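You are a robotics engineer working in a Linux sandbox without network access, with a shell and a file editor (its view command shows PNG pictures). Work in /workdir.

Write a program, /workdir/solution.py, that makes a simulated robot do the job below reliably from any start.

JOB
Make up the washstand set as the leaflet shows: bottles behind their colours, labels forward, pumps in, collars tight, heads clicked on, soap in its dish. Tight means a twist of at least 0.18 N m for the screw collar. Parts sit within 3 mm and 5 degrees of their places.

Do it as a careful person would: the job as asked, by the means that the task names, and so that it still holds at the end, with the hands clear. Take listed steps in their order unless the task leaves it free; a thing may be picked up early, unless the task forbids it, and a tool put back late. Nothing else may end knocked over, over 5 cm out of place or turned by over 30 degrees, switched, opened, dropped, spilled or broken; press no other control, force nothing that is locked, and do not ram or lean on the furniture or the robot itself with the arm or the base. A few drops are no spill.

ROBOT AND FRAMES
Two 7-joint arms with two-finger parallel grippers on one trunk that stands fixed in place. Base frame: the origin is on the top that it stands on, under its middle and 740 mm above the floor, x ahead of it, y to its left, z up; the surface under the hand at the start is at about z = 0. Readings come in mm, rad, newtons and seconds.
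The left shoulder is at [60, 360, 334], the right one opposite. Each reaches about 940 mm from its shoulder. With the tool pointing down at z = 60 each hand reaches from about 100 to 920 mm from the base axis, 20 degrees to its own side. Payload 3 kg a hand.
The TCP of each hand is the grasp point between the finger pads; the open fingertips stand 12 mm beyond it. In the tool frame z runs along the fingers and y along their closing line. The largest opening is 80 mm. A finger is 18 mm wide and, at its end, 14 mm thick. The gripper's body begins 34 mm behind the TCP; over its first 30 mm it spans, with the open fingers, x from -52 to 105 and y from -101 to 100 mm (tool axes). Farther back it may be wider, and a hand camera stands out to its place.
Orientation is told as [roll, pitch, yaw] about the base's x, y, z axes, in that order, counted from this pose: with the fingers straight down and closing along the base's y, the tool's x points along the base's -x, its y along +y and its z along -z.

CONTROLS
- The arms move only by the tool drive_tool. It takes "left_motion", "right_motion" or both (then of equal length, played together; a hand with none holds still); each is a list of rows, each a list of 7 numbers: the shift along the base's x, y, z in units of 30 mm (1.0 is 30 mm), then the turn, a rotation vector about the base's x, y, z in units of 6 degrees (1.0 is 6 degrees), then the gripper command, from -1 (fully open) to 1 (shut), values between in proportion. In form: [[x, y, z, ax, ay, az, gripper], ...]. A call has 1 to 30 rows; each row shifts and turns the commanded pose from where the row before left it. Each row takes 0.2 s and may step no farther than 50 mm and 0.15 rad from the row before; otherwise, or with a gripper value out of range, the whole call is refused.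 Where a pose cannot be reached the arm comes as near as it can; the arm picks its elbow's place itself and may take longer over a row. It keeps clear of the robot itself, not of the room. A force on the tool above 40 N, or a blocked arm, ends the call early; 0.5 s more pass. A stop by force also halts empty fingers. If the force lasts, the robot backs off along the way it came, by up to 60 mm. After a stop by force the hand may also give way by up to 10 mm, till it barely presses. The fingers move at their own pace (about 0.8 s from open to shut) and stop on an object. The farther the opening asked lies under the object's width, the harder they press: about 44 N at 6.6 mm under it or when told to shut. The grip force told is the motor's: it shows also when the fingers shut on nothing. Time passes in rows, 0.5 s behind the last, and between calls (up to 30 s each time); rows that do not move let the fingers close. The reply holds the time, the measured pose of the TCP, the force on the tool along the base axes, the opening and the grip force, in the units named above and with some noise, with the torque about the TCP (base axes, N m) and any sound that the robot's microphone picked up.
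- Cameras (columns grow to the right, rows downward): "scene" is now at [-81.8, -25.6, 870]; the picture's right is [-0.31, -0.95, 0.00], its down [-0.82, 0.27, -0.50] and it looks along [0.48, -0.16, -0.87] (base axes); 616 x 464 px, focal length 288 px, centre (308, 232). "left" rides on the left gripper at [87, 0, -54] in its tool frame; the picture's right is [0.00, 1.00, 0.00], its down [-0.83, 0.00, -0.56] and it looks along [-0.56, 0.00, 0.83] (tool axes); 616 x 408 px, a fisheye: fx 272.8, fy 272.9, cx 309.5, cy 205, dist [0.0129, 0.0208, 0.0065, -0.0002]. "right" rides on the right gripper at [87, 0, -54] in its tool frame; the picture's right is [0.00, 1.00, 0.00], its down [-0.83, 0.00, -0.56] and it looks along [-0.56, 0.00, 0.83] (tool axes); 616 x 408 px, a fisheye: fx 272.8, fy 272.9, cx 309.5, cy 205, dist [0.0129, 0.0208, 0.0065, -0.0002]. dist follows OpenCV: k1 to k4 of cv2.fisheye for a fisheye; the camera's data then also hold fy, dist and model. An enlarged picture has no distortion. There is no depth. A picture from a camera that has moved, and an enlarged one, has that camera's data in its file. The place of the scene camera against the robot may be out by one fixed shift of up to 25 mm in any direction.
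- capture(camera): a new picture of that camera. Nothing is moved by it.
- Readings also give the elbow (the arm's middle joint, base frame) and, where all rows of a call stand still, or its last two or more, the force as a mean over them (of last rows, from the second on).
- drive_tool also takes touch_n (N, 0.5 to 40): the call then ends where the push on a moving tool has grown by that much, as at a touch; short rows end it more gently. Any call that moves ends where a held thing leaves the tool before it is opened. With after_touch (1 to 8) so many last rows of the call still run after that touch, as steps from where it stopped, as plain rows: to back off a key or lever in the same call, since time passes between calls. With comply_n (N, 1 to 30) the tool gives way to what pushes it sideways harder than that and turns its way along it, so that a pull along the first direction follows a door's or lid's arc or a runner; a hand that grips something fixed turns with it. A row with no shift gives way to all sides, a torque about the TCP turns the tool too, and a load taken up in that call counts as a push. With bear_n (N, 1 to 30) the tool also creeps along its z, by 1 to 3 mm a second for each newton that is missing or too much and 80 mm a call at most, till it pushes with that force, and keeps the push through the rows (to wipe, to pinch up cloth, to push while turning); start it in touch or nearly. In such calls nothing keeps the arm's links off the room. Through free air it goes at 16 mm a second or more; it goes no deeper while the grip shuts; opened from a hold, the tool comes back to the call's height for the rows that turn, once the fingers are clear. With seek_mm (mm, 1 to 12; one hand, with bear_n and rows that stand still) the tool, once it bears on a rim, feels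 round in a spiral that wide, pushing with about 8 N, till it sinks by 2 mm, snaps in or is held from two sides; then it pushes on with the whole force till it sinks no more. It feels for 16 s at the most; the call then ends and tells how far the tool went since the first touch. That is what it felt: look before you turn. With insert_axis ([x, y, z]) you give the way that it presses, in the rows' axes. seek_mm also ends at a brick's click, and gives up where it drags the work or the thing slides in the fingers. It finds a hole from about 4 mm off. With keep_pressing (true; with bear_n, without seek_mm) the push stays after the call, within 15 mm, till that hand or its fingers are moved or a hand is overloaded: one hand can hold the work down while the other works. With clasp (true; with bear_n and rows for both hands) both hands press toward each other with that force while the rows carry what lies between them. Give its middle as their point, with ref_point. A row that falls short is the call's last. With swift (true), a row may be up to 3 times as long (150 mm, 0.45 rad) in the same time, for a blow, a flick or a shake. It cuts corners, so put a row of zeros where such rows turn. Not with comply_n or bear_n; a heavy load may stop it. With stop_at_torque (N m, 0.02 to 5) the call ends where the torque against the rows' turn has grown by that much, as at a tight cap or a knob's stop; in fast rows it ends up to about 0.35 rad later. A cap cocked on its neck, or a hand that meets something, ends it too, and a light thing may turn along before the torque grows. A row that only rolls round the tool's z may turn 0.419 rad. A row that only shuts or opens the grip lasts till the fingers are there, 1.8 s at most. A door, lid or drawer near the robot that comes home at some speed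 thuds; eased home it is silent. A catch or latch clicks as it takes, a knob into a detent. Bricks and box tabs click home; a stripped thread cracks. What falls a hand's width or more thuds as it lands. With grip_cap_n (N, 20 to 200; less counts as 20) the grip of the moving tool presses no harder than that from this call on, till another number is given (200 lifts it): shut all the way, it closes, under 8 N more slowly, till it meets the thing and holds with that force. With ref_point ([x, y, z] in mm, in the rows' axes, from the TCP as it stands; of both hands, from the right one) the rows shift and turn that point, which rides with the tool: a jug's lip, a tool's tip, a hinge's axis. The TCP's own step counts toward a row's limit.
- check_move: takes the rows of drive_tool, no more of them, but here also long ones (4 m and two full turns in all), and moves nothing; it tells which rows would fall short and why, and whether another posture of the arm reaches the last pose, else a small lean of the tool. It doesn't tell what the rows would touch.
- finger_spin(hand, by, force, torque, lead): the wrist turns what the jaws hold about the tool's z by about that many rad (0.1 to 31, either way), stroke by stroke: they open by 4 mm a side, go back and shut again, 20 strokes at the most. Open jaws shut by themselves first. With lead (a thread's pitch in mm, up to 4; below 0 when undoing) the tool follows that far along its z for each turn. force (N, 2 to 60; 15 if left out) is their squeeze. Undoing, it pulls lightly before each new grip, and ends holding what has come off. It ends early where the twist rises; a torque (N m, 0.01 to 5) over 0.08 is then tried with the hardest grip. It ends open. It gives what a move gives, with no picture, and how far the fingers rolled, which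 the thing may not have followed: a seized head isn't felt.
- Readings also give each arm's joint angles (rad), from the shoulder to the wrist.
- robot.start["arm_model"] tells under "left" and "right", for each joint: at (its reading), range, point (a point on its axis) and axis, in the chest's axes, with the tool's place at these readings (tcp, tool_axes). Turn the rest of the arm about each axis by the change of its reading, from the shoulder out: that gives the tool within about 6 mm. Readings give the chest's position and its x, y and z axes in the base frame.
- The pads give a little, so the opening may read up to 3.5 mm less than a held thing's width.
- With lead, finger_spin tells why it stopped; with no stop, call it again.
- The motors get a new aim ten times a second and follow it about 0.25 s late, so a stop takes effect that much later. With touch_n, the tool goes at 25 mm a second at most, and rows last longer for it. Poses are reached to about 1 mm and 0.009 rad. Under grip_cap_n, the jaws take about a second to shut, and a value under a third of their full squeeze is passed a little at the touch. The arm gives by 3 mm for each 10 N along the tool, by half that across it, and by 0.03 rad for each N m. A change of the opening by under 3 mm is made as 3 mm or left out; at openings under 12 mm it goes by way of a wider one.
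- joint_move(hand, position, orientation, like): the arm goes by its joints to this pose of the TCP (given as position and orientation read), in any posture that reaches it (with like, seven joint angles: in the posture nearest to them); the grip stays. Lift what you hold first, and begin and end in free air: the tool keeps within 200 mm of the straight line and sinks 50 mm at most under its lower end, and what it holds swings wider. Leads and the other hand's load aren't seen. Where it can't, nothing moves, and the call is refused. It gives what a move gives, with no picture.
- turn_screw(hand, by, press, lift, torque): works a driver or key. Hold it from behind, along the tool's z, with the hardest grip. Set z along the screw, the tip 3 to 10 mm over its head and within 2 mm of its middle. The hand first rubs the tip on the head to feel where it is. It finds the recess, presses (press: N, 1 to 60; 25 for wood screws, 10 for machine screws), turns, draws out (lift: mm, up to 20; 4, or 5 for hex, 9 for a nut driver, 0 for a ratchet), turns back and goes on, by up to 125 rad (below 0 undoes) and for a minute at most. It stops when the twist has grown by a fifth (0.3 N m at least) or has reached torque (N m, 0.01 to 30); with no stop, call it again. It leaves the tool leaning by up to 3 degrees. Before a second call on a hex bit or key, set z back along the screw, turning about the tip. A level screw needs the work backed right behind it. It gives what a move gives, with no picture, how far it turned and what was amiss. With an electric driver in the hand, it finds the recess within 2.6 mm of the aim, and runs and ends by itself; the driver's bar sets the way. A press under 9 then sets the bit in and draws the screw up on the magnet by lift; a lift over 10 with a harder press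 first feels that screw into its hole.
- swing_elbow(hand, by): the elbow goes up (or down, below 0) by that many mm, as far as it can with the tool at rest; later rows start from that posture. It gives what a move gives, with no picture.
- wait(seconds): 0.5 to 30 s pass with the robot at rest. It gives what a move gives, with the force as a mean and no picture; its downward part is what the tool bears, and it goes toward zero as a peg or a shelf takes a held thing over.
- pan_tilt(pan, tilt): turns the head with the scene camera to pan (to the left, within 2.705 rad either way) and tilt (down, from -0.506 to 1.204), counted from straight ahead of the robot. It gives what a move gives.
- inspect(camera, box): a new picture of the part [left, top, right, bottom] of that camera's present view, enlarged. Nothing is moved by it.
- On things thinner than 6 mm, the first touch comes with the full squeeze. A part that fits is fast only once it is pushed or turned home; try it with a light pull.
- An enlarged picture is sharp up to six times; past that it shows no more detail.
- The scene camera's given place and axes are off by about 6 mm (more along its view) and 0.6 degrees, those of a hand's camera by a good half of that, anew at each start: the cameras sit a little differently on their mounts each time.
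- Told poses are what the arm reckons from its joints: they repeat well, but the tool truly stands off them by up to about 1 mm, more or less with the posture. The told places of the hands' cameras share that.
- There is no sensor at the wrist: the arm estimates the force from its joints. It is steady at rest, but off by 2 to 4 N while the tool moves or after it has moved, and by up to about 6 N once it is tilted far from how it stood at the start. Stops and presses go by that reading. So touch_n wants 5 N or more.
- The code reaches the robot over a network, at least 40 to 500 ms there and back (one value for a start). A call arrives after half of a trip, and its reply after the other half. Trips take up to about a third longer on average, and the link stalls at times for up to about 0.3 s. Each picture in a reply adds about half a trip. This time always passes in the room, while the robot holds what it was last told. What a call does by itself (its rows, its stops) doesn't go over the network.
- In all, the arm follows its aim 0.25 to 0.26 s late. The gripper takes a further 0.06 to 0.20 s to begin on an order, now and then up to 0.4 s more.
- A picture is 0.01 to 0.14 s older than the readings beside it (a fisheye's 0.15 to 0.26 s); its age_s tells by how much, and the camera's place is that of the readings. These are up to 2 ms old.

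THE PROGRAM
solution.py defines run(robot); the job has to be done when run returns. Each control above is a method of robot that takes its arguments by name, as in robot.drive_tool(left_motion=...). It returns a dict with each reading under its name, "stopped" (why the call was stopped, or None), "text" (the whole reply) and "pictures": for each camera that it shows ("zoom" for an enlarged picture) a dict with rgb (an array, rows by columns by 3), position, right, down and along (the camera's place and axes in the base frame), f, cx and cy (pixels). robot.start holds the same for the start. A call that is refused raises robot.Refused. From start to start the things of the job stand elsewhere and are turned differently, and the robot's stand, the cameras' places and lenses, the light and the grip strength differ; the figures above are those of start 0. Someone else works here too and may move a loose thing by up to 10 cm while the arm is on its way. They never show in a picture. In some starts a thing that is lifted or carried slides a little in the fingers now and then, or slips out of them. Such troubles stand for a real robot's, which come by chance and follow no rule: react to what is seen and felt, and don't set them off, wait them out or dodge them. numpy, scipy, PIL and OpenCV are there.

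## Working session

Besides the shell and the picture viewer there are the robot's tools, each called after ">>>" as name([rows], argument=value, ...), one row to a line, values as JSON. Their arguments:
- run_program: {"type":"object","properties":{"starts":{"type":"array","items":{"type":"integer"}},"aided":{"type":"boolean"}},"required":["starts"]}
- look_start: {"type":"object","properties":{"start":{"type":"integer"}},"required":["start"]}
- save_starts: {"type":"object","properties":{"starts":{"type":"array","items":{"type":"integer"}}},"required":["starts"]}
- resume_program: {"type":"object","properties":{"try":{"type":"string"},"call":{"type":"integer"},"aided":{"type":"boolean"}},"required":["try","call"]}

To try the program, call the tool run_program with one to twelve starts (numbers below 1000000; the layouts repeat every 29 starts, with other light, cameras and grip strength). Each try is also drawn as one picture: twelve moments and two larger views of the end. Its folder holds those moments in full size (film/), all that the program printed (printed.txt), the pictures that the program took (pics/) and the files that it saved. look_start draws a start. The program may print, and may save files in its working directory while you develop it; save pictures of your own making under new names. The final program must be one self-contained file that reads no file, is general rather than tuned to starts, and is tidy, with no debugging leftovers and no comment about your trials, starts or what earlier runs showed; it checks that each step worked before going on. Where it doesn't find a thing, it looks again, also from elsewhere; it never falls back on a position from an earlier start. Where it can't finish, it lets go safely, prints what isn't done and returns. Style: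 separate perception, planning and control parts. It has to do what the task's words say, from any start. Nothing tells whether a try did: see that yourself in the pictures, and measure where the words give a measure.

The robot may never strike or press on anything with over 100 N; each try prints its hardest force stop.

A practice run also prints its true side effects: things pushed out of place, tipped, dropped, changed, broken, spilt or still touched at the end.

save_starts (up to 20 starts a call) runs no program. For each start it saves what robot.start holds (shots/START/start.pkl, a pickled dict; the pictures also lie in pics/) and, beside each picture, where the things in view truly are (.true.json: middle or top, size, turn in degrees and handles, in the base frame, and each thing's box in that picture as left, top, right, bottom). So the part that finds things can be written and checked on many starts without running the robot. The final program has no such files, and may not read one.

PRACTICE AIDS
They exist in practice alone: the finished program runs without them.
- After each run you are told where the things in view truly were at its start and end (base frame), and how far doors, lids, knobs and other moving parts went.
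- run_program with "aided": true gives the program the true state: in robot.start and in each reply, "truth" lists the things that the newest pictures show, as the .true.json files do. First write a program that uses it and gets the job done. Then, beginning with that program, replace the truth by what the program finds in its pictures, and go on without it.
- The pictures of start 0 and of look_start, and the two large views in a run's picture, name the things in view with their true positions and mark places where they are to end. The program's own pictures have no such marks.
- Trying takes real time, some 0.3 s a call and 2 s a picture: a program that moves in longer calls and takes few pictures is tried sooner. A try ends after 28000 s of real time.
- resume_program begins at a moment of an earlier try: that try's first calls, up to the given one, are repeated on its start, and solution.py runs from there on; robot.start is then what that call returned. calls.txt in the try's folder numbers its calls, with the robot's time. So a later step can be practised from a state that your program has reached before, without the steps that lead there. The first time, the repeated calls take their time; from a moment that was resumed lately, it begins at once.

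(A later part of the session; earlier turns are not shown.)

```bash
cd /workdir && cat src/p1b_models.py src/p3_find.py
```

```text
def rounded_square(half, radius, z):
    quarter = np.linspace(0, np.pi / 2, 7)
    arc = np.stack([half - radius * (1 - np.cos(quarter)), half - radius * (1 - np.sin(quarter)), np.full(7, z)], 1)
    return np.vstack([arc @ turn(2, k * np.pi / 2).T for k in range(4)])


def finger_boxes(opening, margin=0.0):
    half, grow = opening / 2, np.array([[-margin], [margin]])
    return [np.sort(extent * (1, side, 1), 0) + grow for side in (-1, 1) for extent in (
        box(9.5, (half, half + 15), (-6, 12)),
        box(10, (half + 4, half + 21), (-18, -6)),
        box(10.5, (half + 10, half + 27), (-34, -18)))]


# The hand without its fingers, in the tool frame: body, block, camera on its stalk, cable and knob.
HAND_BOXES = [box(21, 102, (-60, -34)), box(24, 104, (-112, -60)), box((-52, 0), 19, (-82, -43)),
              box((0, 80), 6, (-98, -64)), box((76, 100), 14, (-82, -46)), box((76, 109), 14, (-72, -57)),
              box(8, (0, 104), (-126, -112)), box(26, (-91, 0), (-158, -112))]
WRIST_DRUMS = [box(33, 1, (-108, -85)), box(45, 1, (-300, -108))]      # round about the tool's axis


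def hand_screens(opening):
    """What of the hand hides things from its own camera."""
    return finger_boxes(opening, 1.3) + [box((-30, 22), 105, (-110, -33))]


# The caddy's front is its -y side; so are a bottle's label and a head's spout.
BOTTLE_COLOURS = ('yellow', 'green', 'purple')
POCKET_X, POCKET_Y, POCKET_FLOOR = (-80.0, 0.0, 80.0), 35.4, 12.0
MARK_Y, BLOCK_TOP, LEDGE_TOP = -2.0, 36.0, 18.2
DISH = np.array([0.0, -45.0, 12.0])
STAND_HOLES, STAND_TOP = (-60.0, 0.0, 60.0), 124.0
NECK_TOP = 113.0             # this and the next heights count from the bottle's foot
COLLAR_LOOSE, COLLAR_TIGHT = 107.5, 100.0
HEAD_HOME = 135.0
THREAD_PITCH = 2.9

CADDY = Shape(
    pieces=[], boxes=[box(122, (-6.3, 73), (0, BLOCK_TOP)), box(122, (-73, -6.3), (0, LEDGE_TOP))],
    creases=np.vstack([rectangle(0, 33.35, 122, 39.65, BLOCK_TOP)[1:], rectangle(0, -49, 122, 24, LEDGE_TOP)[[0, 1, 3]],
                       rectangle(*DISH[:2], 34.65, 23.7, LEDGE_TOP),
                       *[rectangle(x, POCKET_Y, 28.2, 28.2, BLOCK_TOP) for x in POCKET_X]]))
BOTTLE = Shape(
    pieces=[np.vstack([rounded_square(*level) for level in (
        (22, 1, 0), (24.8, 2.5, 1.5), (26, 3.6, 5), (26, 3.6, 83.5), (24.9, 3.6, 88), (21, 3.6, 93))]),
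        lathe((11.9, 93), (11.9, NECK_TOP))],
    boxes=[box(26, 26, (0, 91)), box(12, 12, (91, NECK_TOP))], creases=loop(ring(8.9, NECK_TOP)))
INSERT = Shape(
    pieces=[lathe((12.15, 0), (12.15, 2.6)), lathe((7, 2.6), (7, 14.5), (6, 15.5)), lathe((4, 15.5), (4, 32.6), (3.1, 33.9)),
            lathe((7.8, 0), (7.8, -34.5), (2.65, -48)), lathe((2.65, -48), (2.65, -105))],
    boxes=[box(12, 12, (0, 2.6)), box(7, 7, (-45, 15.5)), box(4, 4, (-105, 34))])
COLLAR = Shape(pieces=[lathe((15.85, 0), (15.95, 18.4))], boxes=[box(15, 15, (0, 18.4))],
               creases=np.vstack([loop(ring(7.8, 18.4)), loop(ring(13.3, 0))]))
HEAD = Shape(
    pieces=[lathe((7.9, 0), (7.9, 11.8)), lathe((12.35, 11.8), (12.85, 12.3), (12.85, 22), (12.35, 22.7), (6, 23.7)),
            tube((0, 0, 17.8), (0, -31, 17.8), 3.3), tube((0, -30, 18.3), (0, -34.8, 13.6), 3)],
    boxes=[box(7.8, 7.8, (0, 12)), box(12, 12, (12, 24)), box(3.3, (-36, 0), (12, 21))])
SOAP = Shape(pieces=[rounded_box(31.05, 20.1, 0, 23.8, 5.2)], boxes=[box(31, 20, (0, 24))])
STAND = Shape([], [box(100, 40, (0, 10)), box(100, 18, (0, STAND_TOP))])
LEAFLET = Shape(
    pieces=[], boxes=[box(208, 95 * (1 - level / 8), (33 * level - 33, 33 * level - 1)) for level in range(1, 8)],
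    creases=loop([(-210, -96.5, 0), (210, -96.5, 0), (210, 0, 265), (-210, 0, 265)]),
    skin=np.vstack([sheet((-210, -97, 0), (420, 0, 0), (0, 96, 265), (16, 7)),
                    sheet((-210, 97, 0), (420, 0, 0), (0, -96, 265), (40, 20))]))
WALL = Shape([], [box(380, (70, 72), (0, 700))])      # a bound for the wall behind the leaflet, in its frame
MAST = Shape([], [box(42, 42, (0, 80)), box((-110, 74), 29, (75, 104))]
             + [box((-24 - z / 8, 26 - z / 9), 16 + z / 60, (z, z + 100)) for z in range(100, 900, 100)])
ARM_FOOT = Shape([], [box((-155, 0), 97, (0, 40)), box((-140, 0), 75, (0, 140)), box(72, 72, (0, 400))])
ARM_FOOT.skin = np.vstack([box_skin(extent, 18) for extent in ARM_FOOT.boxes[:2]]
                          + [ring(73 if z < 150 else 64, z, 28) for z in range(0, 400, 15)])
PARKED_HAND = Shape([], [box(125, 125, (-20, 300))])


ALL_ROUND = range(0, 360, 15)
LEANS = (-30, -20, -10, 0, 10, 20, 27, 34, 41, 48, 54)      # degrees; above 0 the camera's side of the hand rises
HOVER = 55                   # the hand looks from so far above its grasp


@dataclass(eq=False)
class Kind:
    """How parts of one sort look, lie and may be gripped."""
    name: str
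    shape: Shape
    number: int              # of each colour
    grip_height: float       # of the pads' middle on the upright part
    tip_floor: float         # the fingertips stay above this height on it
    grips: list              # on it: the hand's heading (degrees), width, y of the pads' middle, cost
    holds: list              # on a fallen part: the pads' middle, their closing line, width
    downs: list              # the directions of it that can point down when it rests, the usual one first
    symmetry: int            # the part fits its place after a turn by this many degrees; 0: after any
    look_alike: int          # its outline is the same after a turn by this many degrees; 0: after any
    squeeze: float           # N
    rights: int = 0          # let go with a tilt of up to so many degrees, it falls onto its foot
    bore: float = 0.0        # the radius of the opening in its foot
    leans: tuple = LEANS     # of the hand on the upright part
    lift: float = HOVER      # it is taken up straight by so many mm


BOTTLES = Kind(
    'bottle', BOTTLE, number=1, grip_height=82, tip_floor=72,
    grips=[(heading, 52, 0, 0) for heading in (0, 90, 180, 270)],
    holds=[(height * UP, line, 52) for height in (80, 50, 20) for line in np.eye(3)[:2]],
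    downs=[-UP, (1, 0, 0)], symmetry=360, look_alike=90, squeeze=26, rights=5)
INSERTS = Kind(
    'pump', INSERT, number=3, grip_height=13.5, tip_floor=4.2,
    grips=[(heading, 14, 0, 0) for heading in ALL_ROUND],
    holds=[(17.5 * UP, (0, 1, 0), 14), (-19 * UP, (0, 1, 0), 15.6)],
    downs=[(1, 0, -0.09)], symmetry=0, look_alike=0, squeeze=24, leans=LEANS[:-1], lift=120)
COLLARS = Kind(
    'collar', COLLAR, number=3, grip_height=15, tip_floor=3.5,
    grips=[(heading, 32, 0, 0) for heading in ALL_ROUND],
    holds=[(12 * UP, line, 32) for line in ring(1, 0, 12)[:6]] + [(9.2 * UP, UP, 18.4)],
    downs=[-UP, UP, (1, 0, 0)], symmetry=0, look_alike=0, squeeze=22, rights=35, bore=13.3)
HEADS = Kind(
    'head', HEAD, number=3, grip_height=17, tip_floor=3.5,
    grips=[(side + off, 25.4, 0, (off / 25) ** 2) for side in (90, 270) for off in range(-36, 37, 12)]
    + [(side, 49, -11.7, 8) for side in (0, 180)],
    holds=[((0, -11.7, 15), (0, 1, 0), 49), (17 * UP, (1, 0, 0), 25.4), (11.85 * UP, UP, 23.7)],
    downs=[-UP, UP] + [(side * x, -0.28, z) for side in (-1, 1) for x, z in ((0.96, 0), (0.88, -0.37))],
    symmetry=360, look_alike=360, squeeze=48, rights=15, bore=4.2)
SOAPS = Kind(
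    'soap', SOAP, number=1, grip_height=20, tip_floor=11,
    grips=[(side, 62, y, abs(y) / 4) for side in (90, 270) for y in (-8, -4, 0, 4, 8)]
    + [(side, 40, 0, 0) for side in (0, 180)],
    holds=[(14 * UP, (1, 0, 0), 62), (11.9 * UP, UP, 23.8)],
    downs=[-UP, (0, 1, 0)], symmetry=180, look_alike=180, squeeze=20, rights=25, leans=(-25, -15, -6, -3) + LEANS)


@dataclass(eq=False)
class Thing:
    name: str
    shape: Shape
    pose: np.ndarray
    colour: str = None
    kind: Kind = None
    seated: bool = False     # it is in its place in the set
    fast: bool = False       # it is screwed tight or clicked on
    front_known: bool = True

    @property
    def corners(self):
        return place(self.pose, box_corners(self.shape.bounds))

    @property
    def middle(self):
        return place(self.pose, self.shape.middle)

    @property
    def floor(self):
        return place(self.pose, np.vstack(self.shape.pieces))[:, 2].min()

    @property
    def upright(self):
        return tilt_of(self.pose) < 20 * DEG

    @property
    def screen(self):
        return self.pose, self.shape.boxes


CELL = 4.0
TABLE = np.stack(np.meshgrid(np.arange(-120, 880, CELL), np.arange(-840, 300, CELL), indexing='ij'), -1)
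BORE_SEEN = 0.25
ON_TABLE = (30, 30, 0.01, 1e-4, 1e-4, 0.3)       # the slack of a thing that stands on the table


def table_points(height):
    return np.dstack([TABLE, np.full(TABLE.shape[:2], height)]).reshape(-1, 3)


def patch(x, y):
    """Points all over a rectangle, given by its spans."""
    (left, near), (right, far) = box(x, y, 0)[:, :2]
    return sheet((left, near), np.array((right - left, 0)), np.array((0, far - near)), (2, 2))


def wood_tints(pictures):
    """The usual tints of the table, from the stretch before the arm where most of it is bare."""
    points = table_points(0)[::7]
    points = points[(abs(points[:, 0] - 330) < 230) & (abs(points[:, 1] + 280) < 330)]
    return np.median(np.vstack([read(tints(picture.rgb), picture.project(points[picture.shows(points)])[None])[0]
                                for picture in pictures if picture.shows(points).any()]), 0)


def plan_views(pictures, colours, height, blockers=()):
    """Maps of the table: how like each colour a place at this height looks in the pictures that show it."""
    points = table_points(height)
    sums, weights = np.zeros((len(colours),) + TABLE.shape[:2]), 1e-9
    for picture in pictures:
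        sights = points - picture.eye
        weight = picture.shows(points, blockers) * (sights[:, 2] / (sights ** 2).sum(1)) ** 2 * 1e5
        weight, pixels = weight.reshape(TABLE.shape[:2]), picture.project(points).reshape(TABLE.shape)
        sums += [weight * read(picture.map(colour), pixels) for colour in colours]
        weights += weight
    return (sums / weights).astype(np.float32)


def match_pattern(terms, angles):
    """The flat pose at which a pattern suits best, and how well. Its terms are (map, points, weight)."""
    half = int(max(np.linalg.norm(points, axis=1).max() for _, points, _ in terms) / CELL) + 1
    best = (-np.inf, None)
    for angle in angles:
        score = 0
        for chart, points, weight in terms:
            cells = np.round(points @ turn(2, angle)[:2, :2].T / CELL).astype(int) + half
            kernel = np.zeros((2 * half + 1,) * 2, np.float32)
            np.add.at(kernel, tuple(cells.T), weight / len(points))
            score = score + cv2.filter2D(chart, -1, kernel, borderType=cv2.BORDER_CONSTANT)
        if score.max() > best[0]:
            best = (score.max(), flat_pose(*TABLE.reshape(-1, 2)[score.argmax()], 0, angle))
    return best


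def find_leaflet(pictures, blockers):
    """The leaflet, by its pale foot edge with wood before it and on both sides."""
    pale, wood = plan_views(pictures, ('pale', 'wood'), 0, blockers)
    sides = np.vstack([patch((-250, -216), (-20, 12)), patch((216, 250), (-20, 12))])
    score, pose = match_pattern([(pale - wood, patch(208, (2, 22)), 1), (wood - pale, patch(208, (-22, -2)), 1),
                                 (wood - pale, sides, 0.6)], np.arange(-180, 30, 3) * DEG)
    pose = pose @ flat_pose(0, 96.5)
    return score / 2.6, fit_pose(pictures, LEAFLET, 'pale', pose, ON_TABLE, blockers, COARSE).pose


def find_caddy(pictures, blockers):
    """The caddy, as a pale slab on the wood with a row of coloured marks across its middle."""
    pale, *marks = plan_views(pictures, ('pale',) + BOTTLE_COLOURS, 30, blockers)
    around = np.vstack([patch(140, (80, 92)), patch(140, (-92, -80)), patch((128, 140), 80), patch((-140, -128), 80)])
    row = np.vstack([patch((x - 20, x + 20), 4) for x in POCKET_X])
    score, pose = match_pattern([(pale, patch(120, 70), 1), (pale, around, -1), (sum(marks), row, 1)],
                                np.arange(0, 180, 4) * DEG)
    fits = [fit_pose(pictures, CADDY, 'pale', pose @ flat_pose(0, 0, 0, way), ON_TABLE, blockers, COARSE + FINE[:2])
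            for way in (0, np.pi)]
    return score / 2, max(fits, key=lambda fit: fit.sharp).pose


def find_stand(pictures, blockers):
    """The pumps' stand, by the row of pale pump tops on its wooden beam."""
    pale, wood = plan_views(pictures, ('pale', 'wood'), STAND_TOP + 4, blockers)
    tops = np.vstack([patch((x - 8, x + 8), 8) for x in STAND_HOLES])
    between = np.vstack([patch((x - 8, x + 8), 14) for x in (-86, -30, 30, 86)])
    score, pose = match_pattern([(pale, tops, 1), (wood - pale, between, 0.5)], np.arange(0, 180, 4) * DEG)
    return score / 1.5, pose


def on_caddy(points, things):
    caddy = next(thing for thing in things if thing.shape is CADDY)
    return (abs(place(inverse(caddy.pose), points)[..., :2]) < CADDY.bounds[1, :2]).all(-1)


def find_spots(pictures, colour, height, radius, things):
    """Places where something of this colour and size may lie outside the known things, the likeliest first.

    It lies on the table or, unless it is as pale as that, on the caddy.
    """
    def blurred(chart, reach):
        return cv2.GaussianBlur(chart, (0, 0), reach / CELL)
    screens = [thing.screen for thing in things if thing.shape is not CADDY or colour == 'pale']
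    own, wood = plan_views(pictures, (colour, 'wood'), height, screens)
    ground = np.maximum(wood, on_caddy(table_points(0), things).reshape(wood.shape), dtype=np.float32)
    peaks = (blurred(own, 0.55 * radius) - blurred(own, 2 * radius)) * ramp(blurred(ground, 3 * radius), 0.1, 0.6)
    highest = cv2.dilate(peaks, np.ones((2 * int(radius / CELL) + 1,) * 2))
    cells = np.flatnonzero((peaks == highest) & (peaks > 0.07))
    cells = cells[np.argsort(-peaks.flat[cells])]
    return table_points(height)[cells]


def find_bare_table(pictures, things):
    """Places amid the things where nothing but the table's wood is seen for some way around."""
    wood = plan_views(pictures, ('wood',), 0, [thing.screen for thing in things])[0]
    amid = np.zeros(wood.shape, np.uint8)
    cells = np.array([(thing.pose[:2, 3] - TABLE[0, 0]) / CELL for thing in things], np.int32)
    cv2.fillConvexPoly(amid, cv2.convexHull(cells[:, ::-1].copy()), 1)
    bare = cv2.erode(cv2.blur(wood, (5, 5)), np.ones((17, 17))) * amid
    return TABLE[::4, ::4][bare[::4, ::4] > 0.5]


def is_there(pictures, part):
    """Whether wide pictures show a part's colour at its place, or don't show that place at all."""
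    bulk = place(part.pose, part.shape.bulk)[None]
    readings = [max(picture.likeness(shade, bulk)[0] for shade in SHADES.get(part.colour, [part.colour]))
                for picture in pictures if picture.shows(bulk)[0]]
    return not readings or np.mean(readings) > 0.4


def mark_colours(pictures, caddy):
    """The colour of the mark before each pocket."""
    def likeness(colour, x):
        mark = place(caddy.pose, sheet((x - 18, MARK_Y - 2, BLOCK_TOP), np.array((36, 0, 0)), np.array((0, 4, 0)), (4, 4)))
        return sum(picture.likeness(colour, mark).mean() for picture in pictures if picture.shows(mark).all())
    return max(itertools.permutations(BOTTLE_COLOURS), key=lambda order: sum(map(likeness, order, POCKET_X)))


def side_patch(bottle, side, heights=(42, 60)):
    """Points on a side of a bottle, counted from its front on round, and the way that this side faces."""
    pose = bottle.pose @ flat_pose(0, 0, 0, side * np.pi / 2)
    points = sheet((-15, -26, heights[0]), np.array((30, 0, 0)), np.ptp(heights) * UP, (4, 4))
    return place(pose, points), -pose[:3, 1]


def label_signs(pictures, bottle, blockers):
    """For each side of a bottle, how much it looks labelled (nan: not seen)."""
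    signs = np.full(4, np.nan)
    for side in range(4):
        (label, normal), (plain, _), readings = side_patch(bottle, side), side_patch(bottle, side, (80, 84)), []
        for picture in pictures:
            facing, shown = unit(picture.eye - label.mean(0)) @ normal, picture.shows(label, blockers)
            body = picture.likeness(bottle.colour, plain).mean()
            if facing > 0.2 and shown.mean() > 0.5 and body > 0.6:
                readings.append((body - picture.likeness(bottle.colour, label[shown]).mean(), facing))
        if readings:
            values, weights = zip(*readings)
            signs[side] = np.average(values, weights=weights)
    return signs


def label_side(signs):
    """The side that bears the label, or None while that is open."""
    labelled, plain = np.flatnonzero(signs > 0.55), np.flatnonzero(signs < 0.25)
    if len(labelled) == 1:
        return labelled[0]
    return 6 - plain.sum() if len(plain) == 3 else None


def resting_slack(kind, pose, height=1.0):
    """How far a part that rests on something may be from where it is thought to be."""
    if abs(pose[2, 2]) < 0.9999:
        return 20, 20, max(height, 3), 0.1, 0.1, 0.4
    return 20, 20, height, 0.003, 0.003, 0.3 if kind.look_alike else 1e-4


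def bore_sign(picture, kind, pose):
    """How strongly the rim round the opening in a part's foot is seen, if the part is upside down at this pose."""
    inside, rim = (read(picture.map('rgb'), picture.project(place(pose, ring(kind.bore + step, 0)))[None])[0].mean(1)
                   for step in (-1.8, 1.3))
    return np.median(abs(np.log((rim + 6) / (inside + 6))))


def identify(picture, kinds, colour, spot, level, blockers):
    """The kind and the fit that best explain what is seen at a spot, resting about at a level.

    The usual ways to rest are preferred. From above, only its bore tells that a part is upside down.
    """
    def guesses(kind, down):
        rest, sight = kind.shape.resting(down), spot - picture.eye
        for angle in np.arange(0, (kind.look_alike or 1) if abs(down[2]) == 1 else 360, 15) * DEG:
            pose = flat_pose(0, 0, level + 4 * (kind is HEADS and down[2] == -1), angle) @ rest
            bulk = place(pose, kind.shape.bulk)
            pose = shifted(pose, spot + sight * (bulk[2] - spot[2]) / sight[2] - bulk)
            yield slid_onto(picture, kind.shape, colour, pose, 9 + kind.shape.radius / 2)

    best = (-np.inf, None, Fit(None))
    for choice, count in ((np.s_[:1], 4), (np.s_[1:2], 4), (np.s_[2:], 8)):
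        for kind in kinds:
            tries = sorted((guess for down in kind.downs[choice] for guess in guesses(kind, down)),
                           key=lambda guess: -guess[0])
            for _, pose in tries[:count]:
                slack = resting_slack(kind, pose, 0.3 if kind is BOTTLES and not level else 3)
                fit = fit_pose([picture], kind.shape, colour, pose, slack, blockers, COARSE[2:] + FINE)
                merit = fit.score - 0.06 * bool(choice.start)
                if pose[2, 2] < -0.9:
                    merit += 0.25 if bore_sign(picture, kind, fit.pose) > BORE_SEEN and fit.sharp > 0.7 else -0.25
                best = max(best, (merit, kind, fit), key=lambda entry: entry[0])
        if best[0] > 0.75 and best[2].sharp > 0.85 and (choice.start or not best[1].bore):
            break
    return best[1:]


def fit_held(picture, part, grasp, blockers):
    """Fits a part in the fingers, which may have slid or swivelled between the pads since the grasp."""
    tool, pads = picture.hand[0], PAD_DEPTH * UP
    across = tool[:3, 1]
    level = unit(np.cross(across, UP))
    axes = np.stack([level, across, np.cross(level, across)], 1)
    slack = (0.8, 0.6, 2, 1.5 * DEG, 3 * DEG, (8 if part.kind is HEADS else 1.5) * DEG)
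    best = (-np.inf, None)
    for slide, swivel in itertools.product((0, 4, 8, 13, 20), (0, -4, 4, -9, 9, -15, 15, -24, 24)):
        pose = raised(tool @ make_pose(pads, turn(1, swivel * DEG)) @ make_pose(-pads) @ inverse(grasp), -slide)
        fit = fit_pose([picture], part.shape, part.colour, pose, slack, blockers, COARSE[3:] + FINE, axes,
                       place(inverse(pose) @ tool, pads))
        merit = fit.sharp + 0.3 * fit.score - 0.005 * (slide + abs(swivel))
        best = max(best, (merit, fit), key=lambda pair: pair[0])
        if best[0] > 1.12:
            break
    return best[1]


class Scene:
    """What is known to be on the table."""

    def __init__(self):
        self.things = [Thing('mast', MAST, np.eye(4))]
        self.foot = self.add('arm foot', ARM_FOOT, flat_pose(*SHOULDER[:2]))
        self.add('arm foot', ARM_FOOT, flat_pose(*LEFT_SHOULDER[:2]))
        self.stand = None
        self.bare = None         # places on the table where a part can be put down
        self.barred = []         # tool poses that have let the arm down

    def add(self, *arguments):
        self.things.append(Thing(*arguments))
        return self.things[-1]

    def others(self, *left_out):
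        return [thing for thing in self.things if thing not in left_out]

    def screens(self, *left_out):
        return [thing.screen for thing in self.others(*left_out)]

    def fixed(self):
        return [thing for thing in self.things if thing.seated or not thing.kind]

    def missing(self, kind, colour):
        """So many parts of a kind and colour are yet to be found."""
        return kind.number - sum(thing.kind is kind and thing.colour == colour for thing in self.things)

    def add_part(self, kind, colour, pose):
        return self.add(f'{colour} bottle' if kind is BOTTLES else kind.name, kind.shape, pose, colour, kind)

    def holes(self):
        """The poses of pumps in the stand."""
        return [self.stand.pose @ flat_pose(x, 0, STAND_TOP) for x in STAND_HOLES]

    def part_at(self, point, *left_out):
        """The part that stands or lies at a point of the table, if there is one."""
        for part in self.others(*left_out):
            if part.kind and np.linalg.norm((place(part.pose, part.shape.skin) - point)[:, :2], axis=1).min() < 9:
                return part
        return None

    def loose(self, kind, colour=None):
        return [thing for thing in self.things
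                if thing.kind is kind and not thing.seated and colour in (None, thing.colour)]
```

```bash
cd /workdir && cat src/p5_control.py; cat dev/ed.py dev/stub.py
```

```text
# ======================================================================================
# Control
# ======================================================================================

TWIST = 0.33                 # N m: well over the asked twist, as the arm only estimates it


def told_pose(reading, hand):
    rotation = Rotation.from_euler('xyz', reading[hand + '_orientation']).as_matrix() @ TOOL_DOWN
    return make_pose(reading[hand + '_position'], rotation)


def rows_between(start, goal, step, opening):
    """drive_tool's rows for a straight move in steps of at most so many mm."""
    shift = goal[:3, 3] - start[:3, 3]
    twist = rotation_vector(goal[:3, :3] @ start[:3, :3].T)
    count = int(max(1, np.ceil(np.linalg.norm(shift) / step), np.ceil(np.linalg.norm(twist) / 0.13)))
    grip = np.clip(1 - opening / 40, -1, 1)
    return [[float(value) for value in (*shift / count / 30, *twist / count / (6 * DEG), grip)]] * count


def park_left_arm(robot):
    """Lifts the left hand straight up, then draws it in high above the work. Tells where it ends."""
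    start = told_pose(robot.start, 'left')
    lifted, parked = start.copy(), start.copy()
    lifted[2, 3] = max(start[2, 3], 420)
    parked[:3, 3] = LEFT_SHOULDER + 350 * unit((start[:3, 3] - LEFT_SHOULDER) * (1, 1, 0)) + 366 * UP
    rows = rows_between(start, lifted, 35, 80) + rows_between(lifted, parked, 35, 80)
    for first in range(0, len(rows), 30):
        reply = robot.drive_tool(left_motion=rows[first:first + 30])
    return make_pose(reply['left_position'])


class Arm:
    """Moves the right arm, takes pictures with its camera and keeps the newest readings."""

    def __init__(self, robot, calibration):
        self.robot, self.calibration = robot, calibration
        self.reading = dict(robot.start)
        self.lens = {key: value for key, value in robot.start['pictures']['right'].items() if key != 'rgb'}
        self.aim = self.tool         # the commanded pose
        self.opening = 80.0          # the commanded opening
        self.snaps = 0               # so many have been heard

    @property
    def tool(self):
        return told_pose(self.reading, 'right')

    @property
    def joints(self):
        return np.array(self.reading['right_joint angles'])

    @property
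    def width(self):
        return self.reading['right_grip_width']

    def call(self, control, **arguments):
        try:
            reply = getattr(self.robot, control)(**arguments)
        except self.robot.Refused as refusal:
            raise Trouble(f'{control} was refused: {refusal}') from None
        self.reading.update(reply)
        self.snaps += 'snap' in reply['text']
        return reply

    def trace(self, poses, step=35, **options):
        """Moves the tool through the poses in straight lines. Tells whether it got through with no stop."""
        legs = list(zip([self.aim, *poses], [*poses, poses[-1]]))
        rows = [row for start, goal in legs for row in rows_between(start, goal, step, self.opening)]
        for first in range(0, len(rows), 30):
            reply = self.call('drive_tool', right_motion=rows[first:first + 30], **options)
            if reply['stopped']:
                self.aim = self.tool
                if ('force on the tool' if 'touch_n' in options else 'torque grew') not in reply['stopped']:
                    raise Trouble(f'the move was stopped: {reply["stopped"]}')
                return False
        self.aim = poses[-1]
        return True

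    def glide(self, goal, step=35):
        """Moves the tool in a straight line through free air."""
        self.trace([goal], step)
        if distances(self.tool, goal) > 12:
            self.aim = self.tool
            raise Trouble('the arm fell short')

    def feel(self, goal, step=3, force=7):
        """Moves the tool slowly in a straight line. Tells whether it touched something on the way."""
        return not self.trace([goal], step, touch_n=force)

    def settle(self, goal):
        """Glides to a pose and takes out what the arm then stands off it."""
        self.glide(goal)
        miss = goal[:3, 3] - self.tool[:3, 3]
        if np.linalg.norm(miss[:2]) > 0.5:
            self.glide(shifted(goal, miss))

    def grip(self, opening, **options):
        """Sets the fingers. Once they have let go of something, the commanded pose is taken from the readings."""
        held, self.opening = self.opening == 0, opening
        self.call('drive_tool', right_motion=rows_between(self.aim, self.aim, 1, opening), **options)
        if held and opening:
            self.aim = self.tool

    def swing(self, joints):
        """Goes by the joints to a posture. If the robot finds no way for that, the tool is led along the same path."""
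        path = arm_frames(np.linspace(self.joints, joints, 7))[0][1:]
        goal = path[-1]
        orientation = Rotation.from_matrix(goal[:3, :3] @ TOOL_DOWN).as_euler('xyz')
        try:
            stopped = self.call('joint_move', hand='right', position=goal[:3, 3].tolist(),
                                orientation=orientation.tolist(), like=joints.tolist())['stopped']
        except Trouble:
            stopped = not self.trace(list(path), step=20)
        self.aim = goal
        if stopped or distances(self.tool, goal) > 12:
            self.aim = self.tool
            raise Trouble(f'the arm was stopped: {stopped}') if stopped else NoWay('the arm fell short')

    def follow(self, route):
        """Swings through the postures of a route, in pieces so short that the tool's path stays known.

        If the arm falls short, it goes back the way it came.
        """
        passed = []
        try:
            for start, goal in zip(route, route[1:]):
                ends = arm_frames(np.linspace(start, goal, 3))[0][:, :3, 3]
                bulge = np.linalg.norm(ends[1] - (ends[0] + ends[2]) / 2)
                if abs(goal - start).max() > 0.004:
                    for joints in np.linspace(start, goal, 2 + int(np.sqrt(bulge / 35)))[1:]:
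                        passed.append(self.joints)
                        self.swing(joints)
        except NoWay:
            for joints in reversed(passed):
                self.swing(joints)
            raise

    def as_picture(self, data):
        return Picture(data, self.calibration, (self.tool, hand_screens(self.width)))

    def capture(self):
        return self.as_picture(self.call('capture', camera='right')['pictures']['right'])

    def zoom(self, points, margin):
        """An enlarged picture of the points, with so many mm around them."""
        camera = self.tool @ CAMERA_IN_TOOL @ self.calibration.mount
        local = place(inverse(camera), points)
        pixels = to_pixels(self.lens, local)
        middle = (pixels.min(0) + pixels.max(0)) / 2
        half = np.ptp(pixels, axis=0).max() / 2 + margin * self.lens['f'] / np.linalg.norm(local, axis=1).min()
        half = np.clip(half, 40, 200)
        middle = np.clip(middle, half, np.array([616, 408]) - half)
        box_ = [int(value) for value in (*middle - half, *middle + half)]
        return self.as_picture(self.call('inspect', camera='right', box=box_)['pictures']['zoom'])


def screw_down(arm, tight, grasp, angle, height, ease):
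    """Turns a collar clockwise stroke by stroke, from a height above its tight pose.

    The open fingers are round the collar before and after. The squeeze is so light that they slip before the
    thread comes to harm. With ease, the collar is first turned back by a stroke. Tells whether the twist, which
    is only estimated, has ended several strokes in a row, and whether the thread's whole length was turned.
    """
    def hand(above, turned):
        return raised(tight, above) @ flat_pose(0, 0, 0, -turned) @ grasp

    def arc(start, end):
        return np.linspace(start, end, 2 + int(abs(end - start) / 0.125))[1:]

    if ease:
        arm.trace([hand(height, turned) for turned in arc(0, angle)])
        arm.grip(0, grip_cap_n=42)
        arm.trace([hand(height, turned) for turned in arc(angle, 0)])
        arm.grip(44)
    thread = 2 * np.pi * (min(height + 1.3, COLLAR_LOOSE - COLLAR_TIGHT - 0.2)) / THREAD_PITCH + ease * angle
    total = stops = 0
    while True:
        turns = np.arange(0, min(angle, 40 * DEG), 2 * DEG) if stops else np.r_[0, arc(0, angle)]
        heights = np.maximum(0, height - THREAD_PITCH * turns / (2 * np.pi))
        arm.grip(0, grip_cap_n=np.interp(total - thread, (2 * np.pi, 5 * np.pi), (27, 42)))
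        if not 28 < arm.width < 35:
            raise (Gone if arm.width < 26 else Trouble)('the grip missed the collar')
        through = arm.trace([hand(*pair) for pair in zip(heights[1:], turns[1:])], stop_at_torque=TWIST)
        turned = wrap(heading_of(hand(0, 0)) - heading_of(arm.tool))
        height, total = np.interp(turned, turns, heights), total + max(turned, 5 * DEG)
        stops = 0 if through else stops + 1
        dbg_stroke(arm, tight, total, turned, through, hand(height, turned))
        arm.grip(44)
        if stops >= (3 if total > thread else 7) or total > thread + 7 * np.pi:
            return stops >= 3, total > thread
        arm.trace([hand(height, back) for back in arc(turned, 0)])


def push_home(arm):
    """Pushes the held head down ever harder till a step after its snap, and takes the load off again.

    The arm gives aside under the load, which would cock the head, so each step takes that out. If the robot
    stops the slow push, quick ones follow along the same line.
    """
    def ease():
        if not arm.reading['stopped']:
            arm.trace([raised(start, arm.tool[2, 3] - start[2, 3])], step=4)
    start, deepest, snaps = arm.tool, arm.aim, arm.snaps
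    with suppress(Trouble):
        last = False
        while not last and start[2, 3] - deepest[2, 3] < 28:
            last = arm.snaps > snaps
            deepest = shifted(arm.aim, (start - arm.tool)[:3, 3] * (1, 1, 0) - 2 * UP)
            arm.trace([deepest, deepest])
            dbg_push(arm, start, deepest)
    for step in (3, 5):
        if arm.snaps == snaps:
            ease()
            with suppress(Trouble):
                arm.trace([shifted(start, 1.3 * (deepest - start)[:3, 3])], step)
            dbg_push(arm, start, deepest)
    ease()
def edit(p,*pairs):
    s=open(p).read()
    for a,b in pairs:
        if isinstance(a,tuple): i=s.index(a[0]); j=s.index(a[1],i) if a[1] else len(s); s=s[:i]+b+s[j:]
        else: assert s.count(a)==1,(p,a,s.count(a)); s=s.replace(a,b)
    open(p,'w').write(s)
"""the job's planning on true layouts, with no pictures and no physics"""
exec(open('dev/base.py').read())
import traceback
V=os.environ.get('V'); notes=[]
def dbg(*a):
    if V: print(*a)
    if a[0] in('aside','TROUBLE'): notes.append(' '.join(map(str,a)))
    if a[0]=='==' and a[3]>14: notes.append(f'{a[1]} c{a[3]:.0f} l{a[5]} {a[8][:1]}{a[9][:1]}')
dbg_scene=dbg_stroke=dbg_push=lambda *a:None
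vs_truth=lambda *a:''
class View:
    def __init__(s,arm): s.eye=place(arm.tool,CAMERA_IN_TOOL[:3,3])
class FakeArm(Arm):
    def __init__(s): s.q=postures(survey_poses(0)[3][None])[0][0]; s.T=s.aim=arm_frames(s.q[None])[0][0]; s.opening=s.w=80; s.reading={'t':0,'text':'snap','right_grip_force':0}; s.next_width=32; s.snaps=0
    tool=property(lambda s:s.T); joints=property(lambda s:s.q); width=property(lambda s:s.w)
    def trace(s,poses,step=35,**o):
        q,st=postures(poses[-1][None])
        if np.isinf(st[0]): notes.append(f'unreach {traceback.extract_stack()[-3].name} {poses[-1][:3,3].round()}')
        else: s.q=q[0]
        s.T=s.aim=poses[-1]; return True
    def grip(s,o,**k): s.opening=o; s.w=o or s.next_width
    def swing(s,q): s.q=q; s.T=s.aim=arm_frames(q[None])[0][0]
    def zoom(s,*a): return View(s)
def fit_pose(pics,shape,col,pose,*a,**k): return Fit(pose,1,1,1)
def fit_held(p,part,*a): return Fit(part.pose,1,1,1)
def screw_down(*a,**k): return True,True
def push_home(arm): arm.snaps+=1
def label_signs(pics,b,bl):
    out=np.full(4,np.nan)
    for side in range(4):
        pts,n=side_patch(b,side)
        for p in pics:
            if unit(p.eye-pts.mean(0))@n>0.22 and blocked(p.eye,pts,bl).mean()<0.45: out[side]=float(abs(wrap(yaw_of(b.pose)+side*np.pi/2-b.turned))<0.3) if not b.seated else float(side==0)
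    return out
_search=search_route
def search_route(*a):
    t0=time.time(); r=_search(*a); notes.append(f'rrt{"" if r else " FAIL"} {time.time()-t0:.0f}s'); return r
_out=way_out
def way_out(*a):
    t0=time.time(); r=_out(*a); notes.append(f'out{len(r)}/{time.time()-t0:.0f}s'); return r
class Stub(Washstand):
    def __init__(s,k):
        s.arm=FakeArm(); s.scene=Scene(); s.scene.things=true_things(layout(k%29)); s.scene.foot=s.scene.things[-2]; s.held=s.grasp=None; s.sweeps=0; s.stacks={p:[] for p in(0,1,2,'dish')}
        s.scene.add('left hand',PARKED_HAND,make_pose((330,135,700)))
        T={t.name:t for t in s.scene.things}; s.caddy,s.stand=T['caddy'],T['stand']; rng=np.random.default_rng(k); s.colours=[str(c) for c in rng.permutation(BOTTLE_COLOURS)]
        th=s.scene.things; hull=cv2.convexHull(np.array([t.pose[:2,3] for t in th if t.colour or t.name=='leaflet'],np.float32)); P=TABLE[::4,::4].reshape(-1,2); d=cKDTree(Obstacles(s.scene).all[:,:2]).query(P)[0]
        s.scene.bare=np.array([p for p in P[d>40] if cv2.pointPolygonTest(hull,tuple(map(float,p)),False)>0]); s.first=True; s.rng=rng
    def survey(s):
        if not s.first: return
        s.first=False
        for b in s.scene.loose(BOTTLES):
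            b.turned=yaw_of(b.pose); b.pose=b.pose@flat_pose(0,0,0,s.rng.integers(4)*np.pi/2); pics=[s.look_at(b.corners,35)]; s.find_label(b,pics)
            if not b.front_known or len(pics)>3: notes.append(f'label {b.name} {b.front_known} {len(pics)}')
    def take(s,plan):
        s.arm.next_width=plan.width; p0=plan.part.pose; super().take(plan)
    def put_aside(s,seat=None):
        part=s.held; y=yaw_of(part.pose); super().put_aside(seat)
        if part.kind is BOTTLES: part.turned+=yaw_of(part.pose)-s.y0
    def fetch(s,kind,colour,seat):
        s.y0=yaw_of((s.scene.loose(kind,colour)+[s.caddy])[0].pose); return super().fetch(kind,colour,seat)
    def lower(s,rise,way=UP): s.arm.trace([shifted(s.arm.aim,-rise*way)]); return 0
    def look_at_sides(s,bottles,sides):
        try: return super().look_at_sides(bottles,sides)
        except Trouble:
            if len(bottles)==3: notes.append('no front view')
            raise
    def measure(s,p,part,goal): part.pose=goal; return 0,0,0,0
MISHAPS=4
_print=print
for k in map(int,sys.argv[1:]):
    t0=time.time(); notes.clear(); print=lambda *a,**k:(_print(*a) if V else notes.append('UNDONE') if 'Not done' in a[0] else None)
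    w=Stub(k); w.make_up(); print=_print; print(k,f'{time.time()-t0:.0f}s',len(w.scene.bare),'; '.join(notes),flush=True)
```

```bash
cd /workdir && sed -n 278,293p src/p6_job.py; cat dev/z4.py dev/base.py dev/t_id.py; grep -h "^spot" runs/02[5-8]*/dbg.txt | awk '{n=NF; if ($(n-3)>0.55 && $(n-2)<0.83) print}' | head -20
```

```text
        if (fit.score < LIKELY or fit.sharp < 0.6 or angle_between(fit.pose, part.pose) > 12 * DEG
                or np.linalg.norm(place(fit.pose, part.shape.middle) - part.middle) > 8):
            self.forget(part)
            raise Trouble(f'the {part.name} is not where it was')
        part.pose = fit.pose

    def descend(self, tool, part):
        """Lowers the open fingers round a part. A pose that they don't get to is shunned from then on."""
        with suppress(Trouble):
            touched = self.arm.feel(tool, step=5, force=8)
            if distances(self.arm.tool, tool) < (4 if touched else 6):
                return
        self.scene.barred.append(tool)
        raise Trouble(f'the hand did not get down to the {part.name}')

    def take(self, plan):
# drop data: on some starts every part is let fall in the open, and then looked at
def _drop_all(robot):
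    w=Washstand(robot); arm=w.arm; rng=np.random.default_rng(int(abs(robot.start['left_position'][0])*10))
    arm.glide(raised(arm.tool, max(0, 380 - arm.tool[2, 3]))); w.survey(); sc=w.scene
    todo=sc.loose(HEADS)+sc.loose(COLLARS)+sc.loose(SOAPS)+sc.loose(INSERTS)[:2]+sc.loose(BOTTLES)[:1]
    for part in todo:
        def plans():
            g=grasps_of(part.kind,True); c=pick_costs(sc,part,g,[w.stand] if part.kind is INSERTS else [])+g.costs; i=c.argmin()
            return [Transfer(c[i],part,g.poses[i],g.poses[i],g.widths[i])] if np.isfinite(c[i]) else []
        try:
            w.take(w.reach_for(plans))
            places=open_places(sc,part); spot=places[rng.integers(min(3,len(places)))]; h=rng.uniform(130,200)+100*(part.kind is INSERTS)
            goals=np.array([flat_pose(*spot,h,y*DEG)@w.grasp for y in ALL_ROUND]); c=Obstacles(sc,part).costs(goals,40); w.travel(goals[c.argmin()])
            a=rng.uniform(0,6.28); arm.glide(shifted(arm.aim,-40*turn(2,a)[:,0])); arm.opening=min(80,arm.width+14); arm.trace([shifted(arm.aim,50*turn(2,a)[:,0])],step=rng.uniform(8,25))
            w.held=w.grasp=None; w.forget(part); arm.call('wait',seconds=2)
            p=w.look_at(np.r_[spot,10]+box_corners(box(50,50,10)),40,lowest=230,distance=260)
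            t=true_of(part,flat_pose(*spot,0),_REC.truth); dbg('DROP',part.name,spot,round(h),t and (t['centre'],t['tilt'],t['yaw'],t['foot_top_z']))
            if t: sc.add('junk',Shape([],[box(70,70,(0,30))] if part.kind is INSERTS else [box(25,25,(0,40))]),flat_pose(*t['centre'][:2],0)).junk=True
        except Trouble as e: dbg('TROUBLE',e); w.free_hand()
    sc.things=[t for t in sc.things if not hasattr(t,'junk')]
    w.survey(); print('dropped')
_job=run
def run(robot):
    (_drop_all if round(robot.start['left_position'][0],1) in (528.4,526.4) else _job)(robot)
import sys,pickle,json,glob,os,time; sys.path.insert(0,'.')
for f in sorted(glob.glob('src/p*.py'),key=lambda f:f.split('/')[1].split('_')[0]): exec(compile(open(f).read(),f,'exec'))
from mont import mont
np.set_printoptions(precision=2,suppress=True,linewidth=200)
def layout(s):
    T={}
    for c in ('scene','left','right'):
        j=json.load(open(f'shots/{s}/pics/000_{c}.true.json')); j=j if isinstance(j,list) else j.get('things',j)
        for t in j: T[(t['name'],tuple(t['centre']))]=t
    return list(T.values())
def true_pose(t):
    n=t['name']; x,y,z=t['centre']; a=t['yaw']*DEG
    if 'pump head' in n: return flat_pose(x-11.5*np.sin(a),y+11.5*np.cos(a),z-12,a)
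    if 'insert' in n: return flat_pose(x,y,z+35.5,a)
    return flat_pose(x,y,t['foot_top_z'][0],a)
def true_things(ts):
    out=[]
    for t in ts:
        n=t['name']; T=true_pose(t)
        if 'caddy' in n: out.append(Thing('caddy',CADDY,T,'pale'))
        elif 'bottle' in n: out.append(Thing(n.split()[0]+' bottle',BOTTLE,T,n.split()[0],BOTTLES))
        elif 'insert' in n: out.append(Thing('pump',INSERT,T,'pale',INSERTS))
        elif 'collar' in n: out.append(Thing('collar',COLLAR,T,'black',COLLARS))
        elif 'pump head' in n: out.append(Thing('head',HEAD,T,'black',HEADS))
        elif 'soap' in n: out.append(Thing('soap',SOAP,T,'pink',SOAPS))
        elif 'leaflet' in n: out+=[Thing('leaflet',LEAFLET,T),Thing('wall',WALL,T)]
    ins=[t for t in out if t.kind is INSERTS]
    if len(ins)==3: out.append(Thing('stand',STAND,flat_pose(*np.mean([t.pose[:2,3] for t in ins],0),0,yaw_of(ins[0].pose))))
    return out+[Thing('mast',MAST,np.eye(4)),Thing('arm foot',ARM_FOOT,flat_pose(*SHOULDER[:2])),Thing('arm foot',ARM_FOOT,flat_pose(*LEFT_SHOULDER[:2]))]
def dbg(*a): print(*a)
def load(run):
    run=glob.glob(f'runs/{int(run):03d}_*')[0] if str(run).isdigit() else run
    L=pickle.load(open(run+'/log.pkl','rb'))
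    for n,k,r in L:
        if isinstance(r,dict):
            for v in (r.get('pictures') or {}).values(): v['rgb']=cv2.imdecode(np.frombuffer(v['rgb'],np.uint8),1)
    return L
def pictures_of(L,cal):
    st={}; out=[]
    for i,(n,k,r) in enumerate(L):
        if not isinstance(r,dict): continue
        st.update(r)
        if n in('capture','inspect'):
            p=Picture(list(r['pictures'].values())[0],cal,(told_pose(st,'right'),hand_screens(st['right_grip_width']))); p.truth=r.get('truth'); p.call=i; p.st=dict(st); out.append(p)
    return out
def overlay(p,shape,pose,col=(0,0,255),im=None,blockers=()):
    im=p.rgb[...,::-1].copy() if im is None else im
    pts,_,_=outline(p,shape,pose,400); pts=pts[p.shows(pts,blockers)]
    for u,v in p.project(pts): cv2.circle(im,(int(round(u)),int(round(v))),0,col,-1)
    return im
def cal_of(d):
    import re
    L=load(d); cal=Calibration(); P=pictures_of(L,cal); cal.wood=wood_tints(P[:8])
    txt=open(d+'/dbg.txt').read() if os.path.exists(d+'/dbg.txt') else open(d+'/printed.txt').read()
    m=re.search(r'calibrated \S+ \[(.*?)\] \[(.*?)\]',txt); cal.mount=make_pose(np.array(m[1].split(),float),from_rotation_vector(np.array(m[2].split(),float)*DEG))
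    return L,P,txt
def calls_of(txt,word):
    import re
    return [int(x) for x in re.findall(r'\[(\d+)\] '+word,txt)]
def nearest_truth(p,key,point=None):
    point=p.hand[0][:3,3] if point is None else point
    return min([t for t in p.truth if key in t['name']],key=lambda t:np.linalg.norm(np.array(t['centre'])-point))
"""identify on all logged close looks at spots, against the truth"""
exec(open('dev/base.py').read()); import re
K={'yellow':[BOTTLES],'green':[BOTTLES],'purple':[BOTTLES],'pink':[SOAPS],'black':[COLLARS,HEADS],'pale':[INSERTS]}
for d in sys.argv[1:]:
    try: L,P,txt=cal_of(d)
    except Exception as e: continue
    out=[]; sc=[]; t0=time.time(); rng=np.random.default_rng(0)
    for c,col,sp in re.findall(r'\[(\d+)\] spot (\w+) \S+ \[(.*?)\]',txt)[:14]:
        p=[p for p in P if p.call==int(c)][0]; spot=np.array(sp.split(),float); spot[:2]+=rng.normal(0,3,2)
        th=true_things(p.truth or []); near=[t for t in th if t.colour==col and t.kind and np.linalg.norm((place(t.pose,t.shape.bulk)-spot)[:2])<40]
        kind,fit=identify(p,K[col],col,spot,[t.screen for t in th if not t.kind])
        if not near:
            if fit.score>.45: out.append(f'[{c}] false {col} {kind.name} {fit.score:.2f}/{fit.sharp:.2f}')
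            continue
        t=near[0]; e=np.linalg.norm((fit.pose-t.pose)[:3,3]); y=wrap(yaw_of(fit.pose)-yaw_of(t.pose),t.kind.look_alike*DEG)/DEG if t.kind.look_alike else 0; sc.append(fit.score)
        if kind is not t.kind or e>5 or abs(y)>4 or tilt_of(fit.pose)>.1 or fit.score<.65: out.append(f'[{c}] {t.name}->{kind.name} e{e:.0f} y{y:.0f} t{tilt_of(fit.pose)/DEG:.0f} {fit.score:.2f}/{fit.sharp:.2f}')
    if sc: print(d[5:],len(sc),f'min {min(sc):.2f} {time.time()-t0:.0f}s',*out,flush=True)
```

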